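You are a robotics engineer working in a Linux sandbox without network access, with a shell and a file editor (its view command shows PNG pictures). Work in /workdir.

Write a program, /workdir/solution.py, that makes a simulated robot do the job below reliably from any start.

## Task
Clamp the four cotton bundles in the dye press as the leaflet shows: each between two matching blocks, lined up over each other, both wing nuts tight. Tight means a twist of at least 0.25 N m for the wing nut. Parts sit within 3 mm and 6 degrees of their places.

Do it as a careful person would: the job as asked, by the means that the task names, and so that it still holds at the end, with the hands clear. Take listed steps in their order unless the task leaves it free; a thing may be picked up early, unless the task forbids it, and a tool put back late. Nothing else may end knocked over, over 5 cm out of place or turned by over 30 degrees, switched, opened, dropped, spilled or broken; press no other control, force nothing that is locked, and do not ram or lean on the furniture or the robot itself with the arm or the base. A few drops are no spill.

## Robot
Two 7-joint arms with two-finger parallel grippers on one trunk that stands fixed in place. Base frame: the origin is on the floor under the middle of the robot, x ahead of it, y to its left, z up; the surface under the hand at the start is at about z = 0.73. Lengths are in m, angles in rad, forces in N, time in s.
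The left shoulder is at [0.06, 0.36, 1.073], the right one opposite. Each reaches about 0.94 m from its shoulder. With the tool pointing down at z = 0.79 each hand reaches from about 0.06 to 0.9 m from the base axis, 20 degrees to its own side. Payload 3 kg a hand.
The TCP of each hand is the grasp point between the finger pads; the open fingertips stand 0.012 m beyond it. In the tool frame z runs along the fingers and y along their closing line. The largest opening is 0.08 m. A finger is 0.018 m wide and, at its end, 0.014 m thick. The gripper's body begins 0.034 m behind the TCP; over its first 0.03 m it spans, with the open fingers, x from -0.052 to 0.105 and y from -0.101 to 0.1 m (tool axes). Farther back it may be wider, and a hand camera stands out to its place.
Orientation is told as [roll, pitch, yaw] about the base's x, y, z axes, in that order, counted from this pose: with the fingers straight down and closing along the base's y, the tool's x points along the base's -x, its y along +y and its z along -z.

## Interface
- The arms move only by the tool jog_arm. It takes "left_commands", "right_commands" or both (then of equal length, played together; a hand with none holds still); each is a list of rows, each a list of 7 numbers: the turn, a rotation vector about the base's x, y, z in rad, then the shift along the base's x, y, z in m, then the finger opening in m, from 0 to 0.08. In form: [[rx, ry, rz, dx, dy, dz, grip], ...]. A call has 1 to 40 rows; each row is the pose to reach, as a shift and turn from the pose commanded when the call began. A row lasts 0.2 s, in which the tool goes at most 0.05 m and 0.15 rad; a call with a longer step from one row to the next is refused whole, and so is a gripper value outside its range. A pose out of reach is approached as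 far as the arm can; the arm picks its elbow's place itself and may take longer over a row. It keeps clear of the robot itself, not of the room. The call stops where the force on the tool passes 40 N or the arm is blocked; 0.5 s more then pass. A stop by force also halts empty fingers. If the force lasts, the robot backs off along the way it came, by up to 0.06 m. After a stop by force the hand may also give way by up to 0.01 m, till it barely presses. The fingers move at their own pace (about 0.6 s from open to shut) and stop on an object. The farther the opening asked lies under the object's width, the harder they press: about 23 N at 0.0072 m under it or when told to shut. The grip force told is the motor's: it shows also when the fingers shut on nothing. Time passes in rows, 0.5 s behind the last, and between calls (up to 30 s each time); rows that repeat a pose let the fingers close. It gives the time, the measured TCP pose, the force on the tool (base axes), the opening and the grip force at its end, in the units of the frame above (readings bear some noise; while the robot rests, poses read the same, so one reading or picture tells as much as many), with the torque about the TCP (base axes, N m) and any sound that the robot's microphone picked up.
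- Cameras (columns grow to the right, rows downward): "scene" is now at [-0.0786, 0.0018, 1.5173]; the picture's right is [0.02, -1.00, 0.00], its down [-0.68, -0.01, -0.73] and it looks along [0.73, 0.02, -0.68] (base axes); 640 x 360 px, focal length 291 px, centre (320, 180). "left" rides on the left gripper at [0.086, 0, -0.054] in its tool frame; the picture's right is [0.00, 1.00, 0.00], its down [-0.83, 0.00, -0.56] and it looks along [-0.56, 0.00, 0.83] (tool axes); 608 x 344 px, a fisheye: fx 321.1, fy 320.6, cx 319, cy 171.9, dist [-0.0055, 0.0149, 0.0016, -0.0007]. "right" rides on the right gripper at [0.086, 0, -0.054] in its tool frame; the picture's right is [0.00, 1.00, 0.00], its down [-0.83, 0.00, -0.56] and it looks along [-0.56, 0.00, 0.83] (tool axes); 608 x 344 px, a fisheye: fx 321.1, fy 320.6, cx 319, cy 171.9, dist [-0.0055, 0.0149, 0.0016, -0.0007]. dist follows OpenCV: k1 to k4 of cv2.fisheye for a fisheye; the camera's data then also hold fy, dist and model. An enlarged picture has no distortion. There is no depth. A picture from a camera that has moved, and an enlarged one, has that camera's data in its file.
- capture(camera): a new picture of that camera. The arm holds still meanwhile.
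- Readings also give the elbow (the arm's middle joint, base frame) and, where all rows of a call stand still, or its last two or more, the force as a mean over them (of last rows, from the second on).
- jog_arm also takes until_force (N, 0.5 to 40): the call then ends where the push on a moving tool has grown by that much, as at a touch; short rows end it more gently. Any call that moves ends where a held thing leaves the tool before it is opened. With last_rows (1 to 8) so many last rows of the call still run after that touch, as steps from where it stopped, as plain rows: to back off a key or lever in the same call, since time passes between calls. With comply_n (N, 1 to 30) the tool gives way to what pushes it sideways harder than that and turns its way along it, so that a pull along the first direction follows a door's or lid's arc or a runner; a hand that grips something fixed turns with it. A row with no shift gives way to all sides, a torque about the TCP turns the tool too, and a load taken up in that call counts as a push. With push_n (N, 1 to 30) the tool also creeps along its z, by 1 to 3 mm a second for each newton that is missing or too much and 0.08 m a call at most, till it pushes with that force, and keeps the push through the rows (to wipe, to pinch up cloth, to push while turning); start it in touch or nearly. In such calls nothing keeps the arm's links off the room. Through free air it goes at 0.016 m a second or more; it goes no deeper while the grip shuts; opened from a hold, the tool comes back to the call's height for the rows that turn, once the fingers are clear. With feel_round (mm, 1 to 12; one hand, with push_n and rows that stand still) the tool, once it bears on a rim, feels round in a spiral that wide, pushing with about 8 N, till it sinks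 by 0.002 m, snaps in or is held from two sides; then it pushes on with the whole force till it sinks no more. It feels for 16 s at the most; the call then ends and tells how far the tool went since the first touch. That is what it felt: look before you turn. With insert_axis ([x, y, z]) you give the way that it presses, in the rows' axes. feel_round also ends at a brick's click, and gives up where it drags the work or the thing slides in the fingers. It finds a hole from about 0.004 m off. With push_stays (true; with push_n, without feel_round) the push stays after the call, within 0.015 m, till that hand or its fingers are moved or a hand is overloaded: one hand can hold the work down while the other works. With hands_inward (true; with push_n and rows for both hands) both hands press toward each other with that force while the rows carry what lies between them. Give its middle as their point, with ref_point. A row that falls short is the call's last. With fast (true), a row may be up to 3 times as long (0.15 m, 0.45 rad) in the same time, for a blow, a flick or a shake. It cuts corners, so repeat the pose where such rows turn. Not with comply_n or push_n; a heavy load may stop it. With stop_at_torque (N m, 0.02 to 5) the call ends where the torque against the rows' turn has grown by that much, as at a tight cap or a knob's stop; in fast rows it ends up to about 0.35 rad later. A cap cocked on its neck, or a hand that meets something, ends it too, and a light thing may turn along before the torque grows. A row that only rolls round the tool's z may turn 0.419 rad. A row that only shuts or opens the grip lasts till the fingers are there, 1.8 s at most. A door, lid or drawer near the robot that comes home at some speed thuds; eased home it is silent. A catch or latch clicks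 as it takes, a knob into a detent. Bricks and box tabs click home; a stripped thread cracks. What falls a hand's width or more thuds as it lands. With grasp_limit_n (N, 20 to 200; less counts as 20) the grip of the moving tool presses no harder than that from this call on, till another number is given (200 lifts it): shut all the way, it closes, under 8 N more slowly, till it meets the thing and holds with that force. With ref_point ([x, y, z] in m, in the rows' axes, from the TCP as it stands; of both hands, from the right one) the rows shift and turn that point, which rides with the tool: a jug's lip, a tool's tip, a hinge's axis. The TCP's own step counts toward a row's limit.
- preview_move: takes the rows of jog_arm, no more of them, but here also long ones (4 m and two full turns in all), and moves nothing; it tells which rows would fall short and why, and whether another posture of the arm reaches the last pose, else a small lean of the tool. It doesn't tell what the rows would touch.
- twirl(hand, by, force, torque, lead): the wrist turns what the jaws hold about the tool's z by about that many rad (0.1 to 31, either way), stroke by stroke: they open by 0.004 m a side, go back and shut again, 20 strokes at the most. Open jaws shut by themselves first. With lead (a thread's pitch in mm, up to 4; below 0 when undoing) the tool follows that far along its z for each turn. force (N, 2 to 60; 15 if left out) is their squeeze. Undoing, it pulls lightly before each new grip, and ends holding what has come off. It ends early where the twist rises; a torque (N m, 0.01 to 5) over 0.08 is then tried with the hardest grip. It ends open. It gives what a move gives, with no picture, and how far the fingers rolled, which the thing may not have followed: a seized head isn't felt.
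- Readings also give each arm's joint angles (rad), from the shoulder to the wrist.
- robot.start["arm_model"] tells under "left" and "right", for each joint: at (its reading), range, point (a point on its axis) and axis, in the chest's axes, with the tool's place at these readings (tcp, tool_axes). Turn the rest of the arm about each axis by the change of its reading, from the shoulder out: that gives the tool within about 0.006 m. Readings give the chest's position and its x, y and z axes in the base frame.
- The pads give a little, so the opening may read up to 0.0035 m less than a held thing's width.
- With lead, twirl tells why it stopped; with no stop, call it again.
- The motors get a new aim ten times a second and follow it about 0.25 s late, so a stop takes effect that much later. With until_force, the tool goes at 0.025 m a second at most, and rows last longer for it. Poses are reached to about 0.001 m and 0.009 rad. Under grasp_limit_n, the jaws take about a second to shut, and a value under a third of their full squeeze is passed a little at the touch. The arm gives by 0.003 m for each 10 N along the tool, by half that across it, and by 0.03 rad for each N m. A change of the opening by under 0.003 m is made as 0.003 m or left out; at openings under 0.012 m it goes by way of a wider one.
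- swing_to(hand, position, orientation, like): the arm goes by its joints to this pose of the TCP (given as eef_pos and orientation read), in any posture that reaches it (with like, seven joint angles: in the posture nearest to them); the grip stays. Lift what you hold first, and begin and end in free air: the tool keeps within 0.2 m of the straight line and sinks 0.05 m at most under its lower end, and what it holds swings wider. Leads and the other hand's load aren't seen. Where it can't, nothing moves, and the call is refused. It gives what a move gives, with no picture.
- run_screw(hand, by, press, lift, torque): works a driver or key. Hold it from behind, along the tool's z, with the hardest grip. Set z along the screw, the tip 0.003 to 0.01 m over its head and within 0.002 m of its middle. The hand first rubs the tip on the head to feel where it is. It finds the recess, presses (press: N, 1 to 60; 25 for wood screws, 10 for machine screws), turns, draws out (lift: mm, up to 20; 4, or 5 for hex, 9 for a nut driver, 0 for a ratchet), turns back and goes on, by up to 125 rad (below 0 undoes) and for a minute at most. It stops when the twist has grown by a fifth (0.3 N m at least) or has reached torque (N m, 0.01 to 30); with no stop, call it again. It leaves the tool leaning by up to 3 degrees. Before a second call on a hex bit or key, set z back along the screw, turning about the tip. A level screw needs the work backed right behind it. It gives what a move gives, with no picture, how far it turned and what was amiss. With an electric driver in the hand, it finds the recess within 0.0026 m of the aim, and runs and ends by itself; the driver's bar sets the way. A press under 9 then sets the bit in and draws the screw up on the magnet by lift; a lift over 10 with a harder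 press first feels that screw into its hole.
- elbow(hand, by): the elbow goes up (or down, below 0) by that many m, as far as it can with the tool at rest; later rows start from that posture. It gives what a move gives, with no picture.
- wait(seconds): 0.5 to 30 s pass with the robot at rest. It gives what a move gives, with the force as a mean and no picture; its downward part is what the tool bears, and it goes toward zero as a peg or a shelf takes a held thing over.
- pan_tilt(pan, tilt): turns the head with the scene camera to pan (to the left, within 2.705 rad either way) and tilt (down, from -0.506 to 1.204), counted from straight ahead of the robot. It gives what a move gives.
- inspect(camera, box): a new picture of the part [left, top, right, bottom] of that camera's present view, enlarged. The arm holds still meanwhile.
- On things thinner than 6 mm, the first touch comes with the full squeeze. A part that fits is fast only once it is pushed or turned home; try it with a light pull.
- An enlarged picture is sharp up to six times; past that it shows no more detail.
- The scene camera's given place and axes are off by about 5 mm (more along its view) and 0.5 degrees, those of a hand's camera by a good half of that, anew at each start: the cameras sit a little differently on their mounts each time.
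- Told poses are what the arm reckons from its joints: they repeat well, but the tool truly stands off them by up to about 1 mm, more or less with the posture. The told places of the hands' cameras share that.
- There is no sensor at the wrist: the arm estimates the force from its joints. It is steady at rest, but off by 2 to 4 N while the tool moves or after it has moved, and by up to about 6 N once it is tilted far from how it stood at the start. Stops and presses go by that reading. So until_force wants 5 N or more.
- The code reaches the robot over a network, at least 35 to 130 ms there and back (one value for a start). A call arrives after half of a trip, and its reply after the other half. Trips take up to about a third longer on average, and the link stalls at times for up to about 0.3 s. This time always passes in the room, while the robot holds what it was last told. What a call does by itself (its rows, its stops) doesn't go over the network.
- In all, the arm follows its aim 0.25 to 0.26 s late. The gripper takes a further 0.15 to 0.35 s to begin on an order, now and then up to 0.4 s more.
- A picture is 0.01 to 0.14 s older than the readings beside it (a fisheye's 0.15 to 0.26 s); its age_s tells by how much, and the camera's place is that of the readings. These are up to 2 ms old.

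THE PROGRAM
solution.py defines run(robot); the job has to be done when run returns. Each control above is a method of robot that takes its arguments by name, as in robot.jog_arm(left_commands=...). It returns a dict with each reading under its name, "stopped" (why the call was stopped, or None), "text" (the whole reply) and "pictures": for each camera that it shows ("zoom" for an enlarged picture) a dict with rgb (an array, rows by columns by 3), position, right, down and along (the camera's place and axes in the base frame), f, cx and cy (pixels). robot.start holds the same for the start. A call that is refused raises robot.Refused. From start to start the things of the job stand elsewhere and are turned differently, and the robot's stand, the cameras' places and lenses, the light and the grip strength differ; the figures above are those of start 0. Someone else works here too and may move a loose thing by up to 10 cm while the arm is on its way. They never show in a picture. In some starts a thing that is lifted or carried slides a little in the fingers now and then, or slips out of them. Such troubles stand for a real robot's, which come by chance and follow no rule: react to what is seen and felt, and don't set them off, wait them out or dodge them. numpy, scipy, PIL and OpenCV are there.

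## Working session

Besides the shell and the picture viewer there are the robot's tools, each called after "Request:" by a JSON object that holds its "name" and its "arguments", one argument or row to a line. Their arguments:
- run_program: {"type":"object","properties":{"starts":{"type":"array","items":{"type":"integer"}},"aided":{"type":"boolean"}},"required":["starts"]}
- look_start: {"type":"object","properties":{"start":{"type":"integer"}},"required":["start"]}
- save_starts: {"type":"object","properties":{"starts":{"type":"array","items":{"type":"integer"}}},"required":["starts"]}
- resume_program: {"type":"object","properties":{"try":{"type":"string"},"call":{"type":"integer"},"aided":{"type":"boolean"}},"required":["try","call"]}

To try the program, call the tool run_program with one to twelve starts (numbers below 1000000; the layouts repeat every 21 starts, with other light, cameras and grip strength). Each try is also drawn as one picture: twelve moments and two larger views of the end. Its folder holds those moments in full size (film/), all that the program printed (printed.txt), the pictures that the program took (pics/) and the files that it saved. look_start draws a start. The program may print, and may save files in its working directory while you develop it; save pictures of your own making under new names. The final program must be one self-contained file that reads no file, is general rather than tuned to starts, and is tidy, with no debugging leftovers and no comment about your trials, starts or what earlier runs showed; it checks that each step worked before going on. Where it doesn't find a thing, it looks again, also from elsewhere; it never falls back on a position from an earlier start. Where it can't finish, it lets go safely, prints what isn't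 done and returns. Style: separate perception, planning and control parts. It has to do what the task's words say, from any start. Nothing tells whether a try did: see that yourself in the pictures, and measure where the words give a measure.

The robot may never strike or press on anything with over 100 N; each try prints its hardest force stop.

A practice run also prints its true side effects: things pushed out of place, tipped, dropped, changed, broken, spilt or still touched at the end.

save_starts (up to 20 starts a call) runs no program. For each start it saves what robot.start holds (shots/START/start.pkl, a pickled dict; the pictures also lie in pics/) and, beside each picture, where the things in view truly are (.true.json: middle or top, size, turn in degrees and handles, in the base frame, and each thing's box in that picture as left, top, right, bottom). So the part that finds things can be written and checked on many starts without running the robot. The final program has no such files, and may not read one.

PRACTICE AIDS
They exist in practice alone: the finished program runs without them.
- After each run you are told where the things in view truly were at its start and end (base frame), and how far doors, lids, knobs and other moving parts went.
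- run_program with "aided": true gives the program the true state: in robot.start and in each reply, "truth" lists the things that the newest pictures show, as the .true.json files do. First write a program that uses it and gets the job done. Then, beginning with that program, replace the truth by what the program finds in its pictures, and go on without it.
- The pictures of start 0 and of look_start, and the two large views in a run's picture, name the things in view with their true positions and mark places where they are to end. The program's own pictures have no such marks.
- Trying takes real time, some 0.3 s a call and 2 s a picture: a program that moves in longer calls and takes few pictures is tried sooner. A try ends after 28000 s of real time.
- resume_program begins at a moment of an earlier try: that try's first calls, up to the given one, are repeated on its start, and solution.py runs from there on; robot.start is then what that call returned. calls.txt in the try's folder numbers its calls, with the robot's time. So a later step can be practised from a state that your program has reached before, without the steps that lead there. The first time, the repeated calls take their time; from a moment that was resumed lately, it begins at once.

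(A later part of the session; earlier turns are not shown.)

```bash
cd /workdir && cat src/00_head.py src/10_parts.py
```

```text
"""Clamp four cotton bundles in the dye press, in the order of its leaflet.

The file has five parts: geometry and the models of the parts, perception (pictures to poses),
planning (poses to grips, paths and places), control (arm moves) and the job that joins them.
Poses are 4 x 4 matrices in the robot's base frame; a part's origin is the middle of its underside.
"""
from collections import Counter
from contextlib import suppress
from dataclasses import dataclass, field, replace
from functools import cache
from itertools import product
from typing import NamedTuple

import cv2
import numpy as np
from numpy.linalg import inv, norm
from scipy.optimize import least_squares
from scipy.spatial.transform import Rotation


class Trouble(Exception):
    """A step didn't go as planned; after a new look it can be tried again."""


# ======================================================================================
# Geometry
# ======================================================================================

EYE = np.eye(4)
UP = np.array([0.0, 0.0, 1.0])
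DOWN = np.diag([-1.0, 1.0, -1.0, 1.0])  # the tool's axes with its fingers down, at yaw 0


def pose(position=(0, 0, 0), yaw=0.0, turn=None):
    """A pose from a position and either a yaw or a rotation vector."""
    result = np.eye(4)
    result[:3, :3] = cv2.Rodrigues(np.array([0, 0, yaw] if turn is None else turn, float))[0]
    result[:3, 3] = position
    return result


def apply(frame, points):
    return np.asarray(points) @ frame[:3, :3].T + frame[:3, 3]


def moved(frame, change):
    """The pose after a shift and a turn about its own origin, both in the outer axes."""
    result = pose(turn=change[3:6]) @ frame
    result[:3, 3] = frame[:3, 3] + change[:3]
    return result


def swivelled(frame, angles):
    return [moved(frame, (0, 0, 0, 0, 0, angle)) for angle in angles]


def swung(frame, centre, angle):
    """The pose after a turn about the upright line through the centre."""
    return pose(centre, angle) @ pose(-centre) @ frame


def raised(frame, height):
    return pose(UP * height) @ frame


def at_height(frame, z):
    return raised(frame, z - frame[2, 3])


def turn_of(frame):
    return Rotation.from_matrix(frame[:3, :3]).as_rotvec()


def yaw_of(frame):
    return np.arctan2(frame[1, 0] - frame[0, 1], frame[0, 0] + frame[1, 1])


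def tilt_of(frame):
    return np.arccos(np.clip(frame[2, 2], -1, 1))


def levelled(frame):
    return pose(frame[:3, 3], yaw_of(frame))


def wrap(angle, period=2 * np.pi):
    return (angle + period / 2) % period - period / 2


def unit(vectors):
    return vectors / np.maximum(norm(vectors, axis=-1, keepdims=True), 1e-12)


def heading(angle):
    return np.stack([np.cos(angle), np.sin(angle)], -1)


def rectangle(length, width):
    return np.array([[1, -1], [1, 1], [-1, 1], [-1, -1]]) * [length / 2, width / 2]


def polygon(radius, corners):
    return radius * heading(np.arange(corners) * 2 * np.pi / corners)


def cut_triangle(to_side, to_corner):
    """A triangle with its corners cut off; one cut corner points along y."""
    normals = heading(np.radians(-90 + 60 * np.arange(7)))
    offsets = np.array([to_side, to_corner] * 4)
    return np.array([np.linalg.solve(normals[i:i + 2], offsets[i:i + 2]) for i in range(6)])


def outward(outline):
    """The outer normals of an outline that runs counterclockwise."""
    return unit(np.roll(outline, -1, 0) - outline)[:, ::-1] * [1, -1]


def grown(outline, margin):
    after, before = outward(outline), np.roll(outward(outline), 1, 0)
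    return outline + margin * (after + before) / (1 + (after * before).sum(1, keepdims=True))


def with_z(points, z):
    points = np.asarray(points, float)
    return np.concatenate([points, np.full(points.shape[:-1] + (1,), z)], -1)


def grid(*axes):
    return np.stack(np.meshgrid(*axes, indexing="ij"), -1).reshape(-1, len(axes))


def box_gap(points, half_sizes):
    """Distance of points from a box about the origin; below 0 inside it."""
    over = np.abs(points) - half_sizes
    return norm(np.maximum(over, 0), axis=-1) + np.minimum(over.max(-1), 0)


def hull(points):
    return cv2.convexHull(np.array(points, np.float32)[:, :2].copy())[:, 0].astype(float)


def outline_gaps(points, outline):
    """How far each point is from a convex outline, seen from above; 0 inside it."""
    sides, ways = np.roll(outline, -1, 0) - outline, points[:, None, :2] - outline
    along = np.clip((ways * sides).sum(2) / (sides ** 2).sum(1), 0, 1)
    return norm(ways - along[..., None] * sides, axis=2).min(1) * ((ways * outward(outline)).sum(2) > 0).any(1)


class Shape:
    """A body made of convex prisms, with sample points along the edges that a camera can see."""

    def __init__(self, step, fuzz=0.0002, is_round=False):
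        self.step, self.fuzz = step, fuzz  # between samples; how far real edges stray from them
        self.is_round = is_round
        self.solids, self.corners = [], []
        self.points, self.tangents = np.zeros((0, 3)), np.zeros((0, 3))
        self.faces, self.sharp = np.zeros((0, 2, 3)), np.zeros(0, bool)

    def edge(self, start, end, faces, sharp=True, frame=EYE):
        count = max(1, round(norm(end - start) / self.step))
        along = (np.arange(count)[:, None] + 0.5) / count
        turn = frame[:3, :3].T
        self.points = np.r_[self.points, apply(frame, start + along * (end - start))]
        self.tangents = np.r_[self.tangents, [unit(end - start) @ turn] * count]
        self.faces = np.r_[self.faces, [np.array(faces) @ turn] * count]
        self.sharp = np.r_[self.sharp, [sharp] * count]
        return self

    def prism(self, outline, low, high, frame=EYE, edges=True, ends=True, rounding=0.0):
        """Rounded edges show only against the background, and that much farther in."""
        outline, low, high = grown(outline, -rounding), low + rounding, high - rounding
        under, over, sides = with_z(outline, low), with_z(outline, high), with_z(outward(outline), 0)
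        for i in range(len(outline) if edges else 0):
            j = (i + 1) % len(outline)
            if ends:
                self.edge(under[i], under[j], (sides[i], -UP), not rounding, frame)
                self.edge(over[i], over[j], (sides[i], UP), not rounding, frame)
            self.edge(under[j], over[j], (sides[i], sides[j]), not rounding and sides[i] @ sides[j] < 0.85, frame)
        planes = np.r_[np.c_[sides, -(sides * under).sum(1)], [[0, 0, 1, -high], [0, 0, -1, low]]]
        self.solids.append(planes @ inv(frame))
        self.corners.append(apply(frame, np.r_[under, over]))
        return self

    def box(self, x, y, z):
        """A plain box between the given limits; it only hides and blocks things."""
        outline = rectangle(abs(x[1] - x[0]), abs(y[1] - y[0])) + [np.mean(x), np.mean(y)]
        return self.prism(outline, *z, edges=False)

    def rim(self, outline, z, face=UP):
        corners = with_z(outline, z)
        for start, end in zip(corners, np.roll(corners, -1, 0)):
            self.edge(start, end, (face, face))
        return self

    def join(self, other, frame):
        turn = frame[:3, :3].T
        self.solids += [planes @ inv(frame) for planes in other.solids]
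        self.corners += [apply(frame, corners) for corners in other.corners]
        self.points = np.r_[self.points, apply(frame, other.points)]
        self.tangents = np.r_[self.tangents, other.tangents @ turn]
        self.faces, self.sharp = np.r_[self.faces, other.faces @ turn], np.r_[self.sharp, other.sharp]
        return self

    def gap(self, points):
        """A lower bound on how far the nearest of the points is from the body."""
        planes = np.concatenate(self.solids)
        firsts = np.cumsum([0] + [len(solid) for solid in self.solids[:-1]])
        return np.maximum.reduceat(planes[:, :3] @ points.T + planes[:, 3:], firsts).min()

    def hides(self, points, eye, margin):
        """Which points lie behind the body, grown by that much, as seen from the eye."""
        hidden = np.zeros(len(points), bool)
        for planes in self.solids:
            start = points @ planes[:, :3].T + planes[:, 3] - margin
            end = planes[:, :3] @ eye + planes[:, 3] - margin
            cross = start / np.where(start == end, 1e-12, start - end)
            enter = np.where(start > 0, np.where(end > 0, 2, cross), 0).max(1)
            leave = np.where((start <= 0) & (end > 0), cross, 1).min(1)
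            hidden |= enter < leave
        return hidden

    def visible(self, eye):
        """Indices of the edge samples that show from the eye."""
        facing = (self.faces @ (eye - self.points)[:, :, None])[:, :, 0] > 0
        shown = np.flatnonzero(np.where(self.sharp, facing.any(1), facing[:, 0] != facing[:, 1]))
        return shown[~self.hides(self.points[shown], eye, -0.0002)]


def joined(bodies):
    whole = Shape(0)
    for shape, frame in bodies:
        whole.join(shape, frame)
    return whole


# ======================================================================================
# Models of the parts and of the hand
# ======================================================================================

TABLE_Z = 0.73
MAT_THICKNESS = 0.009
MAT_Z = TABLE_Z + MAT_THICKNESS
MAT_SIZE = np.array([0.36, 0.90])
WORK_SIZE = MAT_SIZE + [0, 0.24]  # the mat and a strip of the table on either side

BASE_SIZE = np.array([0.26, 0.09])
BASE_TOP = 0.026
ROD_X, ROD_TOP, ROD_RADIUS = 0.108, 0.157, 0.004
POCKET_X, POCKET_DEPTH, POCKET_PLAY = 0.042, 0.005, 0.0008
THREAD_PITCH = 0.00125
HUB_HEIGHT, HUB_RADIUS = 0.011, 0.0085
HUB_FLAT = np.pi / 8  # the fingers settle on a nut's hub at this angle off square to its wings
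WING = np.array([[0.007, 0.0019], [0.0158, 0.0051], [0.0208, 0.019], [0.015, 0.0218], [0.0075, 0.0109]])
WING_TIP = WING[2]
ON_SIDE = pose(turn=(np.pi / 2, 0, 0))
NUT_ROLLS = (0, -0.29, 0.29)  # a nut on its side may roll till a wing touches down

HANDS = ("left", "right")
SIDE = {"left": 1, "right": -1}
FINGER_TIP, FINGER_WIDTH = 0.012, 0.018
MAX_OPENING = 0.08
CAMERA_AT = np.array([0.086, 0.0, -0.054])


@dataclass(eq=False)
class Grip:
    tool: np.ndarray  # the tool's pose in the part's frame
    width: float
    is_firm: bool = True  # good enough to fit the part into the press, not just to move it


@dataclass(eq=False)
class Kind:
    name: str
    shape: Shape
    outline: np.ndarray
    height: float
    folds: int  # in how many turns about its axis it looks the same
    grips: list
    lying: np.ndarray = None  # its pose when it lies on its side
    tipping: np.ndarray = None  # a pose from which it tips upright when it is let go

    @property
    def radius(self):
        return norm(self.outline, axis=1).max()

    def turns(self):
        return [pose(yaw=2 * np.pi * k / self.folds) for k in range(self.folds)]


def top_grips(width, tips_at, yaws=(0,), aside=0.0, back=0.0):
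    """Grips from above, at yaw 0 across the part's y, the fingertips that far over its underside."""
    return [Grip(pose((0, aside, tips_at + FINGER_TIP), yaw) @ DOWN @ pose((-back, 0, 0)), width) for yaw in yaws]


def leaning(grips):
    """The same grips leant about their closing line, to reach farther or past an obstacle."""
    def leant(tool, lean):
        height = 0.0007 + FINGER_TIP * np.cos(lean) + FINGER_WIDTH / 2 * np.sin(abs(lean))
        return at_height(tool @ pose(turn=(0, lean, 0)) @ pose((0, 0, -0.007)), height)

    return [Grip(leant(grip.tool, lean), grip.width, False) for grip in grips for lean in (-0.38, 0.38, 0.58)]


def side_grips(width, spot, axis_height, yaws=(np.pi / 2, -np.pi / 2)):
    """Grips on a part that lies on its side, at that spot of its axis; at yaw 0 they close along it."""
    return [Grip(pose(UP * spot) @ inv(ON_SIDE) @ grip.tool, width, False)
            for grip in top_grips(width, 0.0003 - axis_height, yaws)]


def on_edge(foot, lean, height):
    """The pose of a part that leans over the edge of its foot."""
    return pose((0, -foot, height), turn=(lean, 0, 0)) @ pose((0, foot, 0))


def is_on_side(frame):
    return abs(tilt_of(frame) - np.pi / 2) < 0.35


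def unrolled(frame):
    """A part that lies on its side, turned about its own axis till its x is level."""
    return frame @ pose(yaw=wrap(-np.arctan2(frame[2, 0], frame[2, 1]), np.pi) * is_on_side(frame))


def block_kind(name, outline, folds):
    low, high = outline[:, 1].min(), outline[:, 1].max()
    deep, shallow = (top_grips(high - low, tips_at, (0, np.pi)[:1 + folds % 2], aside=(high + low) / 2)
                     for tips_at in (0.002, POCKET_DEPTH + 0.0008))
    shape = Shape(0.002, fuzz=0.00025, is_round=folds > 6).prism(outline, 0, 0.014, rounding=0.0002)
    return Kind(name, shape, outline, 0.014, folds, deep + shallow + leaning(deep))


def board_kind(name, height, pockets):
    outline = rectangle(0.26, 0.056)
    shape = Shape(0.003).prism(outline, 0, height)
    for rim in pockets + [polygon(0.0047, 12) + [x, 0] for x in (-ROD_X, ROD_X)]:
        shape.rim(rim, height)
    return Kind(name, shape, outline, height, 1 if pockets else 2, top_grips(0.056, 0.002, (0, np.pi), back=0.010))


def rod_shape(low, step, corners):
    """A rod from that height up to its chamfered tip."""
    shape = Shape(step, is_round=True).prism(polygon(ROD_RADIUS, corners), low, ROD_TOP - 0.0015, ends=False)
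    return shape.rim(polygon(0.003, corners), ROD_TOP)


def base_kind():
    outline = rectangle(*BASE_SIZE)
    shape = Shape(0.003).prism(outline, 0.008, BASE_TOP - 0.0002).prism(outline, 0, 0.008, edges=False)
    shape.rim(polygon(0.024 + POCKET_PLAY / np.cos(np.pi / 6), 6) + [POCKET_X, 0], BASE_TOP)
    shape.rim(cut_triangle(0.0162 + POCKET_PLAY, 0.024 + POCKET_PLAY) - [POCKET_X, 0], BASE_TOP)
    for x in (-ROD_X, ROD_X):
        shape.join(rod_shape(BASE_TOP, 0.006, 12), pose((x, 0, 0)))
    return Kind("press base", shape, outline, BASE_TOP, 1, [])


def washer_kind():
    outline = polygon(0.013, 40)
    shape = Shape(0.0015, is_round=True).prism(outline, 0, 0.008).rim(polygon(0.0045, 20), 0.008)
    grips = top_grips(0.026, 0.0006)
    grips += leaning(grips) + side_grips(0.026, 0.004, 0.01)
    return Kind("washer", shape, outline, 0.008, 24, grips, pose((0, 0.004, 0.013)) @ ON_SIDE, on_edge(0.013, 0.9, 0.002))


def nut_kind():
    bore = polygon(0.0044, 12)
    shape = Shape(0.0015).prism(polygon(HUB_RADIUS, 28), 0, HUB_HEIGHT)
    shape.rim(bore, HUB_HEIGHT).rim(bore, 0, -UP)
    for yaw in (0, np.pi):
        shape.prism(WING, -0.0017, 0.0017, pose(yaw=yaw) @ ON_SIDE)
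    outline = rectangle(2 * WING_TIP[0], 2 * HUB_RADIUS)
    grips = top_grips(2 * HUB_RADIUS, 0.001, (-HUB_FLAT, HUB_FLAT))
    grips += [replace(grip, is_firm=False) for grip in top_grips(2 * WING_TIP[0], 0.009, (np.pi / 2,))]
    grips += leaning(grips[:2]) + side_grips(2 * WING_TIP[0], WING_TIP[1] + 0.001, 0.0078)
    grips += side_grips(0.0145, 0.0075, 0.0078, (0, np.pi))
    lying = pose((0, HUB_HEIGHT, 0.0078)) @ ON_SIDE
    return Kind("wing nut", shape, outline, WING[:, 1].max(), 2, grips, lying, on_edge(HUB_RADIUS, 0.57, 0.008))


def bundle_kind():
    outline = rectangle(0.056, 0.056)
    shape = Shape(0.002, fuzz=0.0005).prism(outline, 0.0003, 0.0188, rounding=0.0003)
    grips = top_grips(0.056, 0.004)
    return Kind("cotton bundle", shape, outline, 0.019, 4, grips + leaning(grips))


TRIANGLE = block_kind("triangle block", cut_triangle(0.0162, 0.024), 3)
HEXAGON = block_kind("hexagon block", polygon(0.024, 6), 6)
SQUARE = block_kind("square block", rectangle(0.038, 0.038), 4)
ROUND = block_kind("round block", polygon(0.021, 48), 24)
BLOCKS = (TRIANGLE, HEXAGON, SQUARE, ROUND)
BOARD = board_kind("middle board", 0.012, [rectangle(*[0.038 + 2 * POCKET_PLAY] * 2) + [POCKET_X, 0],
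                                           polygon(0.021 + POCKET_PLAY, 40) - [POCKET_X, 0]])
BAR = board_kind("clamp bar", 0.014, [])
BASE, BUNDLE, WASHER, NUT = base_kind(), bundle_kind(), washer_kind(), nut_kind()
MAT = Shape(0.01).prism(rectangle(*MAT_SIZE), -MAT_THICKNESS, 0, edges=False).rim(rectangle(*MAT_SIZE), 0)
ROD_TIP = rod_shape(ROD_TOP - 0.011, 0.0007, 28)
TABLE = Shape(0).box((-1, 1), (-1, 1), (-0.1, -MAT_THICKNESS))
BACKDROP = joined([(Shape(0).box((0, 1), (-1, 1), (0, 1)), pose((0.2, 0, 0), turn=(0, 0.35, 0)))])  # the leaflet's room
PLANKS = (BOARD, BAR)
ON_RODS = (BOARD, BAR, WASHER, NUT)


@dataclass(eq=False)
class Part:
    kind: Kind
    pose: np.ndarray

    @property
    def body(self):
        return self.kind.shape, self.pose

    @property
    def middle(self):
        return apply(self.pose, UP * self.kind.height / 2)

    @property
    def bottom(self):
        return apply(self.pose, self.kind.shape.points)[:, 2].min()

    @property
    def top(self):
        return apply(self.pose, self.kind.shape.points)[:, 2].max()

    @property
    def footprint(self):
        return hull(apply(self.pose, np.concatenate(self.kind.shape.corners)))

    def gap(self, outline):
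        return outline_gaps(apply(self.pose, self.kind.shape.points[::3]), outline).min()


@dataclass(eq=False)
class Load(Part):
    """A part in the fingers. Its pose, and the pose that the camera made of it, are in the tool's frame."""
    seeming: np.ndarray = None
    taken_at: np.ndarray = None  # the tool's pose when it gripped the part

    def tool_for(self, goal, height):
        """The tool pose that brings the part that high over the goal."""
        return raised(goal @ inv(self.pose), height)


def leaflet():
    """The parts in the leaflet's order, each with its place in the frame of the press base."""
    steps, z = [], BASE_TOP
    for blocks, cover in (((TRIANGLE, HEXAGON), BOARD), ((ROUND, SQUARE), BAR)):
        z -= POCKET_DEPTH
        for pair in (blocks, (BUNDLE, BUNDLE), blocks):
            steps += [Part(kind, pose((x, 0, z))) for kind, x in zip(pair, (-POCKET_X, POCKET_X))]
            z += pair[0].height
        steps.append(Part(cover, pose((0, 0, z))))
        z += cover.height
    for kind in (WASHER, NUT):
        steps += [Part(kind, pose((x, 0, z))) for x in (-ROD_X, ROD_X)]
        z += kind.height
    return steps


STEPS = leaflet()


def past_mat(mat, points):
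    """How far points lie beyond the edge of the mat; below 0 on it."""
    return box_gap(apply(inv(mat), points)[..., :2], MAT_SIZE / 2)


@cache
def press_shape(steps):
    return joined([(BASE.shape, EYE)] + [step.body for step in steps])


@dataclass
class Bench:
    """What is known of the things on the table."""
    mat: np.ndarray = None
    press: np.ndarray = None
    stack: list = field(default_factory=list)  # the steps that are done
    loose: list = field(default_factory=list)
    clamping: list = field(default_factory=list)  # the nuts that have been turned till they resisted
    snags: list = field(default_factory=list)  # tool poses that an arm failed to get to

    @property
    def to_do(self):
        return [step for step in STEPS if step not in self.stack]

    @property
    def missing(self):
        """How many parts of each kind are neither in the press nor known to lie about."""
        if self.press is None:
            return Counter([BASE])
        return Counter(step.kind for step in self.to_do) - Counter(part.kind for part in self.loose)

    @property
    def tops(self):
        """The steps that are done and that no later one covers."""
        def covers(upper, lower):
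            way = (upper.pose - lower.pose)[:3, 3]
            return way[2] > 0 and abs(way[0]) < upper.kind.radius

        return [step for step in self.stack if not any(covers(other, step) for other in self.stack)]

    @property
    def base(self):
        return Part(BASE, self.press)

    @property
    def press_body(self):
        return press_shape(tuple(self.stack)), self.press

    def placed(self, step):
        return Part(step.kind, self.press @ step.pose)

    def add(self, part):
        if part.kind is BASE:
            self.press = part.pose
        elif all(norm(part.middle - other.middle) > 0.015 for other in self.loose + list(map(self.placed, self.stack))):
            self.loose.append(part)

    def shuns(self, tool):
        """Whether an arm has failed more than once to get to that pose or over it."""
        return sum(norm(at_height(tool, 0) - at_height(snag, 0)) < 0.05 for snag in self.snags) > 1

    def without(self, *parts):
        return replace(self, loose=[part for part in self.loose if part not in parts],
                       stack=[step for step in self.stack if step not in parts])

    def bodies(self):
        return [self.press_body] + [part.body for part in self.loose] if self.press is not None else []

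    def surroundings(self):
        return joined([(shape, self.mat) for shape in (TABLE, MAT, BACKDROP)] + self.bodies())


def finger_boxes(opening):
    """Limits along the tool's x, y and z of boxes that enclose the fingers."""
    sections = (((-0.009, 0.009), (0, 0.0148), (-0.006, FINGER_TIP)),
                ((-0.010, 0.010), (0.007, 0.021), (-0.016, -0.006)),
                ((-0.011, 0.011), (0.007, 0.027), (-0.036, -0.016)))
    return [(x, side * (opening / 2 + np.array(y)), z) for side in (-1, 1) for x, y, z in sections]


HAND_BOXES = (((-0.023, 0.023), (-0.102, 0.102), (-0.064, -0.034)),   # palm
              ((-0.033, 0.033), (-0.104, 0.104), (-0.105, -0.064)),   # gripper body
              ((-0.054, -0.023), (-0.040, 0.040), (-0.105, -0.034)),  # bracket
              ((0.068, 0.105), (-0.020, 0.020), (-0.100, -0.034)),    # camera
              ((0.020, 0.080), (-0.012, 0.012), (-0.110, -0.062)),    # camera arm
              ((-0.048, 0.090), (-0.050, 0.050), (-0.165, -0.105)),   # flange
              ((-0.060, 0.130), (-0.130, 0.130), (-0.270, -0.165)))   # wrist
HAND_POINTS = np.concatenate([grid(*(np.linspace(*limits, 7) for limits in box)) for box in [*finger_boxes(0), *HAND_BOXES]])


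def hand_shape(opening):
    """The parts of the hand that hide things from a camera."""
    shape = Shape(0.001)
    for limits in finger_boxes(opening) + list(HAND_BOXES[:3]):
        shape.box(*limits)
    return shape


def pad_shape(opening):
    """The edges of the finger pads that show in the hand's own camera."""
    shape = Shape(0.001)
    front = [[0.00875, 0.003, 0.0102], [0.00875, 0.0095, 0.0102], [0.00875, 0.0095, -0.00545],
             [0.00875, 0.003, -0.00545]]
    top = [[0.00875, 0.0081, -0.0058], [-0.0076, 0.0079, -0.006], [-0.0076, 0.003, -0.006]]
    for side in (-1, 1):
        for line in (front, top):
            corners = (np.array(line) + [0, opening / 2, 0]) * [1, side, 1]
            for start, end in zip(corners, corners[1:]):
                shape.edge(start, end, [unit(CAMERA_AT)] * 2)
    return shape
```

```bash
cd /workdir && cat src/40_control.py
```

```text
# ======================================================================================
# Control
# ======================================================================================

STIFFNESS = 1700  # of the arm along the tool, N/m


class Link:
    """The robot and its latest readings."""

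    def __init__(self, robot):
        self.robot = robot
        self.readings, self.moved = dict(robot.start), False
        self.offsets = {hand: np.zeros(3) for hand in HANDS}  # from the told to the true tool position

    def call(self, name, **arguments):
        try:
            reply = getattr(self.robot, name)(**arguments)
        except self.robot.Refused as refusal:
            raise Trouble(f"{name} was refused: {refusal}") from refusal
        self.readings.update(reply)
        self.moved = name == "jog_arm"
        return reply

    def come_to_rest(self):
        """Pictures are older than the readings beside them, so the arm has to have stood for a while."""
        if self.moved:
            self.call("wait", seconds=0.6)

    def tool(self, hand):
        turn = Rotation.from_euler("xyz", self.readings[hand + "_orientation"]).as_rotvec()
        return pose(self.readings[hand + "_eef_pos"] + self.offsets[hand], turn=turn) @ DOWN

    def width(self, hand):
        return self.readings[hand + "_grip_width"]


class Arm:
    """One arm. Rows count from the commanded pose, so that pose is kept here as the aim."""

    def __init__(self, link, hand):
        self.link, self.hand = link, hand
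        self.aim = link.tool(hand)
        self.opening = min(MAX_OPENING, link.width(hand))
        self.load = None  # the part in the fingers, with its pose in the tool's frame

    @property
    def aim(self):
        return pose(self.link.offsets[self.hand]) @ self._commanded

    @aim.setter
    def aim(self, frame):
        self._commanded = pose(-self.link.offsets[self.hand]) @ frame

    @property
    def tool(self):
        return self.link.tool(self.hand)

    @property
    def width(self):
        return self.link.width(self.hand)

    @property
    def force(self):
        return np.array(self.link.readings[self.hand + "_contact_force"])

    @property
    def torque(self):
        return self.link.readings[self.hand + "_ft_torque"][2]

    @property
    def is_holding(self):
        return self.opening == 0 and self.width > 0.003

    @property
    def elbow_is_aside(self):
        return abs(self.link.readings[self.hand + "_joint angles"][2]) > 0.6

    def jog(self, rows, **options):
        rows = [[float(value) for value in (*row, self.opening)] for row in rows]
        return self.link.call("jog_arm", **{self.hand + "_commands": rows}, **options)["stopped"]

    def follow(self, poses, **options):
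        """Go through the poses; gives why the arm stopped short, or None."""
        while poses:
            rows, start = [], self.aim
            for frame in poses[:40]:
                turn = turn_of(frame @ inv(start))
                if norm(turn) > 2.95:
                    break
                rows.append(np.r_[turn, frame[:3, 3] - start[:3, 3]])
            stopped = self.jog(rows, **options)
            self.aim, poses = poses[len(rows) - 1], poses[len(rows):]
            miss = inv(self.aim) @ self.tool
            if stopped or norm(miss[:3, 3]) > 0.008 or norm(turn_of(miss)) > 0.06:
                self.aim = self.tool
                if stopped and "row's line" in stopped and norm(rows[-1][:3]) < 0.01:
                    line = unit(rows[-1][3:])
                    self.aim = pose(line * (line @ (self.tool[:3, 3] - start[:3, 3]))) @ start
                return stopped or "the arm fell short of its aim"
        return None

    def move(self, *targets, step=0.045, turn_step=0.14, **options):
        """Go through free air and come to rest."""
        stopped = self.follow(between(self.hand, [self.aim, *targets], step, turn_step) + [targets[-1]], **options)
        if stopped:
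            raise Trouble(stopped)

    def park(self):
        """Go out of the way, and there raise the elbow, which drifts aside as the arm works."""
        goal = parking(self.hand)
        if norm(self.aim - goal) < 0.03:
            return
        try:
            self.move(at_height(self.aim, max(self.aim[2, 3], OVER_RODS)), goal)
        except Trouble:  # a joint may be at its end; from high enough the arm can swing there
            self.move(at_height(self.aim, OVER_RODS + 0.06))
        self.link.call("swing_to", hand=self.hand, position=(goal[:3, 3] - self.link.offsets[self.hand]).tolist(),
                       orientation=[0.0, 0.0, float(yaw_of(goal @ DOWN))], like=list(PARKED_JOINTS))
        self.aim = goal
        self.steady()

    def steady(self):
        """In free air: bring the reckoned aim to the measured pose, or toward it if noise may be the cause."""
        miss = np.r_[(self.tool - self.aim)[:3, 3], turn_of(self.tool @ inv(self.aim))]
        self.aim = moved(self.aim, miss * (1 if norm(miss[:3]) > 0.001 else 0.25))

    def feel(self, target, force=7.0, creep=0.004):
        """Go straight to the target, the last bit slowly; gives whether it touched on the way."""
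        way = target[:3, 3] - self.aim[:3, 3]
        poses = between(self.hand, [self.aim, pose(-min(creep, norm(way)) * unit(way)) @ target], 0.005, 0.05)
        poses += [pose(-left * unit(way)) @ target for left in np.arange(0, min(creep, norm(way)), 0.001)[::-1]]
        stopped = self.follow(poses, until_force=force)
        if stopped and "force" not in stopped:
            raise Trouble(stopped)
        return bool(stopped)

    def turn(self, angle, centre=None, push=0.0):
        """Turn about the upright line through the centre, or fast about the tool's own, pushing down meanwhile."""
        if abs(angle) > 3.15:
            angle /= 2
            self.turn(angle, centre, push)
        count = 1 + int(abs(angle) / (0.4 if centre is None and not push else 0.14))
        start, centre = self.aim, self.aim[:3, 3] if centre is None else centre
        rows = [np.r_[0, 0, share, (swung(start, centre, share) - start)[:3, 3]]
                for share in np.r_[np.linspace(0, angle, count + 1)[1:], angle, angle]]
        stopped = self.jog(rows, **({"push_n": push} if push else {}))
        self.aim = self.tool if stopped else swung(start, centre, angle)
        if stopped:
            raise Trouble(stopped)
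        if push:
            rest = at_height(self.aim, self.tool[2, 3])
            self.aim = raised(rest, -push / STIFFNESS)
            self.move(rest)

    def wind(self, angle, torque):
        """In one go: shut the fingers, turn clockwise and open them again; gives whether the torque stopped the turn."""
        rows = [[0, 0, -float(share), 0, 0, 0, 0] for share in np.linspace(0, angle, 2 + int(angle / 0.41))]
        rows.append([*rows[-1][:6], self.opening])
        reply = self.link.call("jog_arm", **{self.hand + "_commands": rows}, stop_at_torque=torque, fast=True)
        if not reply["stopped"]:
            self.aim = swung(self.aim, self.aim[:3, 3], -angle)
            return False
        self.aim = self.tool
        self.grip(self.opening)
        if "torque" not in reply["stopped"]:
            raise Trouble(reply["stopped"])
        return True

    def grip(self, opening):
        self.opening = float(np.clip(opening, 0, MAX_OPENING))
        self.jog([np.zeros(6)])

    def seize(self, width, name):
        self.grip(0)
        log("width", self.width - width)
        if not max(0.003, width - 0.006) < self.width < width + 0.002:
            raise Trouble(f"the {name} isn't between the fingers")

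    def release(self, opening, rise):
        self.grip(opening)
        self.load = None
        self.move(raised(self.aim, rise), step=0.02)
```

```bash
cd /workdir && cat src/50_job.py
```

```text
# ======================================================================================
# The job
# ======================================================================================

NUDGES = [(0, 0, 0), (0, 0, 0), (0.0012, 0, 0), (-0.0012, 0, 0), (0, 0.0012, 0), (0, -0.0012, 0)]
THREAD_PUSH = 8.0
NUT_OPENING = 0.05
TIGHT = 0.37  # N m: well over the twist asked
STALL = 0.58  # N m with the wrist's own friction: under what would turn the press on the mat
JUST_CLEAR = 0.0006  # a nut's height over its seat
MOST_SETBACKS, MOST_ACTIONS = 8, 30  # for one step of the leaflet


class Worker:
    """The robot at the bench: it moves its hands about and keeps track of where things are."""

    def __init__(self, robot):
        self.link = Link(robot)
        self.eyes = Eyes(self.link)
        self.arms = {hand: Arm(self.link, hand) for hand in HANDS}
        self.bench = Bench()

    def travel(self, hand, tool, opening=None):
        """Bring a hand to the pose over whatever is in the way, with the other one parked."""
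        arm = self.arms[hand]
        for other in self.arms.values():
            if other is not arm or (arm.elbow_is_aside and not arm.load):
                other.park()
        arm.opening = arm.opening if opening is None else opening
        waypoints = route(hand, arm.aim, tool, max(arm.width, arm.opening), arm.load, self.bench.surroundings())
        try:
            arm.move(*waypoints, step=0.045 if tilt_of(tool @ DOWN) < 0.3 else 0.02)
        except Trouble:
            if arm.load is None or arm.is_holding:
                self.bench.snags.append(tool)
            raise
        arm.steady()
        return arm

    def clear_hands(self):
        """Put back what is held, let go and park both arms."""
        self.link.come_to_rest()
        for arm in self.arms.values():
            if arm.load and arm.is_holding:
                with suppress(Trouble):
                    self.travel(arm.hand, raised(arm.load.taken_at, HOVER))
                    arm.feel(raised(arm.load.taken_at, 0.001))
            arm.load = None
            if arm.is_holding:
                arm.grip(arm.width + SPARE_OPENING + 0.003)
        for arm in self.arms.values():
            arm.park()

    def take_stock(self):
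        self.clear_hands()
        if self.eyes.are_calibrated:
            self.review_press()
        else:
            self.get_bearings()
        self.seek_missing()

    def get_bearings(self):
        """Find the mat and the press, and calibrate all cameras on them."""
        sights = [self.eyes.sight_mat()]
        self.bench = Bench(sights[0].place)
        self.seek_missing()
        press = self.bench.press
        if press is None:
            raise Trouble("the press isn't in view")
        for hand in HANDS:
            for turn in (1.2, -0.4):
                self.travel(hand, lookout(hand, press[:3, 3], turn), MAX_OPENING)
                sights.append(self.eyes.sight(hand, BASE.shape, press))
            sights.append(self.eyes.sight_pads(hand))
        self.clear_hands()
        self.bench = Bench(*self.eyes.calibrate(sights + [self.eyes.sight("scene", BASE.shape, press)]))

    def review_press(self):
        """Measure anew where the press stands and whether its uppermost parts are in place."""
        bench = self.bench
        hand = min(HANDS, key=lambda hand: norm((self.arms[hand].aim - bench.press)[:3, 3]))
        self.travel(hand, lookout(hand, bench.press[:3, 3], -0.4, height=0.38), MAX_OPENING)
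        bench.press = find_press(self.eyes.look_at(hand, bench.press_body, margin=0.08), bench)
        view = self.eyes.look_at(hand, bench.press_body)
        bench.press = follow_press(view, bench)
        check_tops(view, bench, 0.0005)

    def seek_missing(self):
        """Survey the bench with the scene camera, then with the hands' cameras while something is missing."""
        bench, wanted = self.bench, self.bench.missing
        self.clear_hands()
        self.eyes.survey("scene", bench)
        for turn, hand, aside in product((0, 1.4, 2.6), HANDS[::-1], (0.06, 0.33)):
            if not bench.missing or (BASE in wanted and BASE not in bench.missing):
                return
            log("missing", [kind.name for kind in bench.missing])
            spot = apply(bench.mat, (0.04 * (turn - 1.4), aside * SIDE[hand], 0))
            self.travel(hand, lookout(hand, spot, turn), MAX_OPENING)
            self.eyes.survey(hand, bench)
            if bench.missing and BASE not in wanted and turn and aside < 0.1:
                view = self.eyes.look_at(hand, bench.press_body)
                for stray in filter(None, (find_stray(view, kind, bench) for kind in bench.missing)):
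                    bench.add(stray)


class Mover(Worker):
    """Picks parts up and moves them, and the press, about the bench."""

    def take(self, transfer):
        hold, kind, bench = transfer.take, transfer.part.kind, self.bench
        lift = clearing_height(transfer.part, bench.press)
        arm = self.travel(hold.hand, raised(hold.tool, max(lift, viewing_height(kind))), hold.opening)
        bench.loose.remove(transfer.part)
        part = Part(kind, hold.pose)
        part.pose = find_again(self.eyes.look_at(arm.hand, part.body), part, bench.bodies())
        tool = unrolled(part.pose) @ hold.grip.tool
        arm.move(tool @ pose((0, 0, -kind.height - 0.003)))
        arm.feel(tool, creep=0)
        if norm((arm.tool - tool)[:3, 3]) > 0.003:
            raise Trouble(f"the fingers met something beside the {kind.name}")
        arm.seize(hold.grip.width, kind.name)
        view = self.eyes.look_at(arm.hand, part.body)
        part.pose = find_again(view, part, bench.bodies()[:1], 0.003)
        seeming = find_again(view, part, bench.bodies()[:1], 0.001, [UNSURE])
        arm.load = Load(kind, inv(view.tool) @ part.pose, inv(view.tool) @ seeming, tool)
        arm.move(raised(arm.aim, lift), step=0.02)
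        return arm

    def relocate(self, transfer):
        put, kind = transfer.put, transfer.part.kind
        arm = self.take(transfer)
        self.travel(arm.hand, raised(put.tool, HOVER))
        follow_load(self.eyes.look_at_load(arm), arm.load)
        sag = Part(kind, put.pose).bottom - Part(kind, put.tool @ arm.load.pose).bottom
        arm.move(raised(put.tool, sag + 0.02))
        arm.feel(raised(put.tool, sag))
        arm.release(put.opening, viewing_height(kind))
        part = Part(kind, settled(put.pose, self.bench.mat))
        view = self.eyes.look_at(arm.hand, part.body, margin=0.025)
        part.pose = find_again(view, part, self.bench.bodies(), 0.02, yaws=(0, -0.45, 0.45) if kind is NUT else (0,))
        self.bench.loose.append(part)

    def drag(self, drag):
        part = drag.part
        arm = self.travel(drag.hand, raised(drag.path[0], HOVER), 0)
        self.bench.loose.remove(part)
        seen = find_again(self.eyes.look_at(arm.hand, part.body), part, self.bench.bodies())
        path = [seen @ inv(part.pose) @ tool for tool in drag.path]
        arm.move(raised(path[0], 2 * HOOK_DEPTH), step=0.02)
        arm.move(path[0], step=0.003)
        log("pressing", arm.force, (arm.tool - arm.aim)[:3, 3] * 1000)
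        arm.move(*path[1:], step=0.008)
        log("dragged", arm.force, (arm.tool - arm.aim)[:3, 3] * 1000)
        arm.move(raised(arm.aim, HOVER))
        self.seek_missing()

    def walk(self, walk):
        for stride in walk.strides:
            plan = stride.tool_path(self.bench.press, self.bench.stack)
            if plan is None:
                break
            hand, path = plan
            arm = self.travel(hand, raised(path[0], 0.06), ROD_OPENING)
            arm.move(path[0], step=0.02)
            arm.seize(2 * ROD_RADIUS, "rod")
            arm.move(raised(path[0], 0.01), step=0.004)
            log("lifted", arm.force, (arm.tool - arm.aim)[:3, 3] * 1000)
            arm.move(*[raised(frame, 0.01) for frame in path], step=0.01, turn_step=0.05)
            log("swung", arm.force, (arm.tool - arm.aim)[:3, 3] * 1000)
            arm.move(path[-1], step=0.004)
            arm.release(ROD_OPENING, 0.06)
            self.bench.press = stride.poses(self.bench.press)[-1]
            self.review_press()
        self.seek_missing()


class Fitter(Mover):
    """Fits the parts into the press."""

    def mount(self, transfer, slack):
        """Fit a part; with more slack, the parts count as in place a little farther off."""
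        step, bench, hand = transfer.step, self.bench, transfer.take.hand
        place = inv(bench.press) @ transfer.put.pose
        if step.kind in PLANKS:  # once it is held, it hides the press from the hand's camera
            self.travel(hand, raised(transfer.put.tool, entry_height(step) + 0.06), MAX_OPENING)
            bench.press = follow_press(self.eyes.look_at(hand, bench.press_body), bench)
        arm = self.take(transfer)
        insert = self.start_nut if step.kind is NUT else self.lower
        if not any(insert(arm, step, self.line_up(arm, step, place, slack) @ pose(nudge) @ place) for nudge in NUDGES):
            raise Trouble(f"the {step.kind.name} doesn't go into its place")
        arm.release(transfer.put.opening, viewing_height(step.kind))
        bench.stack.append(step)
        if step.kind is NUT:
            self.see_nut(arm, step)
            return
        view = self.eyes.look_at(hand, *(bench.placed(top).body for top in bench.tops), margin=0.02)
        check_tops(view, bench, slack)
        if step not in bench.stack and step.kind in bench.missing:
            raise Trouble(f"the {step.kind.name} didn't stay in its place")

    def line_up(self, arm, step, place, slack):
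        """Bring the load over its place and check what it will cover; gives the pose of the press to aim by."""
        bench, load, count = self.bench, arm.load, len(self.bench.stack)
        lift = clearing_height(bench.placed(step), bench.press)
        self.travel(arm.hand, load.tool_for(bench.press @ place, lift))
        view = self.eyes.look_at_load(arm, bench.press_body)
        follow_load(view, load)
        held, hand = Part(load.kind, view.tool @ load.pose), (hand_shape(arm.width), view.tool)
        if step.kind in PLANKS:  # only the scene camera shows well where its holes are along the press
            view = self.eyes.look_at("scene", bench.press_body, held.body)
            view.shift(bench.press @ inv(follow_press(view, bench, hiders=[held.body, hand])))
            miss = inv(bench.press) @ (held.pose - find_again(view, held, [hand], 0.005))
            press, slack = bench.press @ pose((miss[0, 3], 0, 0)), slack + 0.001
        else:
            press = bench.press = follow_press(view, bench, hiders=[held.body])
        check_tops(view, bench, slack + 0.0005, [held.body, hand])
        if len(bench.stack) < count:
            raise Trouble(f"what the {step.kind.name} is to lie on has been moved")
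        if landmark_of(step) is None:
            return press
        arm.move(load.tool_for(press @ place, min(lift, entry_height(step) + 0.012)))
        view = self.eyes.look_at_load(arm, (load.kind.shape, raised(press @ place, entry_height(step) - 0.01)))
        follow_load(view, load)
        return follow_press(view, bench, landmark_of(step), [(load.kind.shape, view.tool @ load.pose)])

    def height_over(self, arm, goal):
        return (arm.tool @ arm.load.pose - goal)[2, 3]

    def lower(self, arm, step, goal):
        """Lower the load to the goal; gives whether it got there."""
        load = arm.load
        arm.move(load.tool_for(goal, entry_height(step) + 0.003))
        if step.kind in PLANKS:  # a rod's tip would tilt it in the fingers before any force is felt
            touched = arm.feel(load.tool_for(goal, entry_height(step) - 0.008), creep=0.011)
            if follow_load(self.eyes.look_at_load(arm), load) or touched:
                return False
        arm.feel(load.tool_for(goal, -0.0008), creep=0.009)
        log("lowered", self.height_over(arm, goal), arm.force)
        if self.height_over(arm, goal) > 0.002:
            follow_load(self.eyes.look_at_load(arm), load)
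        return self.height_over(arm, goal) < 0.0025

    def start_nut(self, arm, step, seat):
        """Set the held nut on its rod and turn it under a push; gives whether it went on."""
        tip = raised(seat, entry_height(step))
        axis = tip[:3, 3]
        arm.move(arm.load.tool_for(tip, 0.004))
        arm.move(swung(arm.aim, axis, middle_yaw(arm.hand, axis) + 2.6 - yaw_and_lean(arm.hand, arm.aim)[0]))
        arm.feel(raised(arm.aim, -0.012), force=5, creep=0.012)
        log("nut set", self.height_over(arm, tip), arm.force)
        arm.turn(-5.2, axis, THREAD_PUSH)
        log("nut turned", self.height_over(arm, tip), arm.force, arm.torque)
        if self.height_over(arm, tip) > -0.0035:
            follow_load(self.eyes.look_at_load(arm), arm.load)
        if self.height_over(arm, tip) < -0.0035:
            return True
        arm.turn(5.2, axis)
        return False

    def see_nut(self, arm, step):
        """The pose of the nut of that step; one that has come off is missing from then on."""
        seat = self.bench.placed(step)
        nut = find_nut(self.eyes.look_at(arm.hand, seat.body, margin=0.015), seat.pose)
        if nut is None:
            self.bench.stack.remove(step)
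            raise Trouble("the wing nut isn't on its rod")
        return levelled(nut)

    def visit_nut(self, step):
        """Bring the open fingers over a nut; gives the arm and the nut's pose."""
        bench = self.bench
        axis = bench.placed(step).pose[:3, 3]
        hand = nearer_hand(axis)
        arm = self.travel(hand, tool_pose(axis + UP * 0.06, bearing(hand, axis)), NUT_OPENING)
        bench.press = follow_press(self.eyes.look_at(hand, bench.press_body), bench)
        nut = self.see_nut(arm, step)
        arm.move(raised(plan_stroke(hand, nut)[0], 0.03))
        return arm, nut

    def reach_hub(self, arm, nut, angle):
        """Set the open fingers around a nut's hub; gives how much of the clockwise angle they can turn from there."""
        start, angle = plan_stroke(arm.hand, nut, angle)
        arm.move(pose((start - arm.aim)[:3, 3]) @ arm.aim)
        arm.turn(yaw_and_lean(arm.hand, start)[0] - yaw_and_lean(arm.hand, arm.aim)[0])
        arm.steady()
        return angle

    def push_on(self, arm, nut):
        """Turn a nut under a push, for it to take the thread."""
        angle = self.reach_hub(arm, nut, np.pi)
        arm.seize(2 * HUB_RADIUS, NUT.name)
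        arm.turn(-angle, push=THREAD_PUSH)
        arm.grip(NUT_OPENING)

    def screw_down(self, step, height=-np.inf):
        """Turn a nut down in half turns, to that height over its seat or till it resists."""
        arm, nut = self.visit_nut(step)
        seat, last_seen = self.bench.placed(step).pose[2, 3], nut
        for count in range(1, 31):
            angle = min(np.pi, 2 * np.pi * (nut[2, 3] - seat - height) / THREAD_PITCH)
            if angle < 0.2:
                break
            angle = self.reach_hub(arm, nut, angle)
            log("wind", arm.hand, "%.2f %.2f" % ((nut[2, 3] - seat) * 1000, angle))
            if arm.wind(angle, STALL):
                self.bench.clamping.append(step)
                break
            nut = screwed(nut, angle)
            if count % 3 == 0:
                seen = self.see_nut(arm, step)
                if seen[2, 3] > last_seen[2, 3] - 0.0006:
                    if seen[2, 3] - seat > 0.004:
                        self.push_on(arm, seen)
                    nut = seen = self.see_nut(arm, step)
                nut, last_seen = pose((*nut[:2, 3], (nut + seen)[2, 3] / 2), yaw_of(seen)), seen
        else:
            raise Trouble("the wing nut doesn't run down its thread")
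        arm.move(raised(arm.aim, HOVER))

    def is_tight(self, step):
        """Try a nut in small steps; its twist is what falls away as the fingers open."""
        arm, nut = self.visit_nut(step)
        self.reach_hub(arm, nut, 1.0)
        idle = arm.torque
        arm.seize(2 * HUB_RADIUS, NUT.name)
        for angle in (0.24, 0.09, 0.09, 0.12, 0.12, 0.12):
            arm.turn(-angle)
            log("twist", "%.2f" % (arm.torque - idle))
            if arm.torque - idle > 1.2 * TIGHT:
                break
        torque = arm.torque
        arm.grip(NUT_OPENING)
        twist = torque - (idle + arm.torque) / 2
        log("withstood", "%.2f" % twist)
        arm.move(raised(arm.aim, HOVER))
        return twist > TIGHT

    def tighten(self):
        """Bring one nut just over its washer, clamp with the other one and then with the first, and try both.

        The bar has to come down level and the clamping has to be brisk: a pile that is held only lightly creeps away.
        """
        bench, nuts = self.bench, [step for step in STEPS if step.kind is NUT]
        if not bench.clamping:
            self.screw_down(nuts[1], JUST_CLEAR)
        for _ in range(5):
            for step in nuts:
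                if step not in bench.clamping:
                    self.screw_down(step)
            bench.clamping = [step for step in nuts if self.is_tight(step)]
            if bench.clamping == nuts:
                return
        raise Trouble("the wing nuts don't get tight")

    def sees_all_bundles(self):
        self.clear_hands()
        return shows_all_bundles(self.eyes.look_at("scene", self.bench.press_body), self.bench)


def work(fitter):
    """Work through the leaflet; after a trouble, look again and go on. Gives what isn't done."""
    setbacks, actions, mounts = Counter(), Counter(), Counter()
    is_sure = False
    while True:
        stage = len(fitter.bench.stack)
        actions[stage] += 1
        if setbacks[stage] > MOST_SETBACKS or actions[stage] > MOST_ACTIONS:
            return [f"fitting a {step.kind.name}" for step in fitter.bench.to_do] + ["tightening the wing nuts"]
        try:
            if not is_sure:
                fitter.take_stock()
                is_sure = True
            log("STATE", fitter)
            if not fitter.bench.to_do:
                fitter.tighten()
                return [] if fitter.sees_all_bundles() else ["clamping a bundle that has left the press"]
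            action = next_action(fitter.bench)
            log("ACTION", action)
            if action is None:
                raise Trouble(f"no way to get the {fitter.bench.to_do[0].kind.name} to its place")
            if isinstance(action, Walk):
                fitter.walk(action)
            elif isinstance(action, Drag):
                fitter.drag(action)
            elif action.step is None:
                fitter.relocate(action)
            else:
                fitter.mount(action, slack=0.0004 * mounts[action.step])
                mounts[action.step] += 1
        except (Trouble, ValueError, cv2.error) as trouble:  # the last two from a view with nothing to measure
            print(f"Looking again: {trouble}")
            log("TROUBLE", trouble, "" if isinstance(trouble, Trouble) else traceback.format_exc()[-200:])
            setbacks[stage] += 1
            is_sure = False


def run(robot):
    fitter = Fitter(robot)
    try:
        undone = work(fitter)
    finally:
        with suppress(Trouble):
            fitter.clear_hands()
    print(f"Not done: {', '.join(undone)}." if undone else "Done: the bundles are clamped and both wing nuts are tight.")
```

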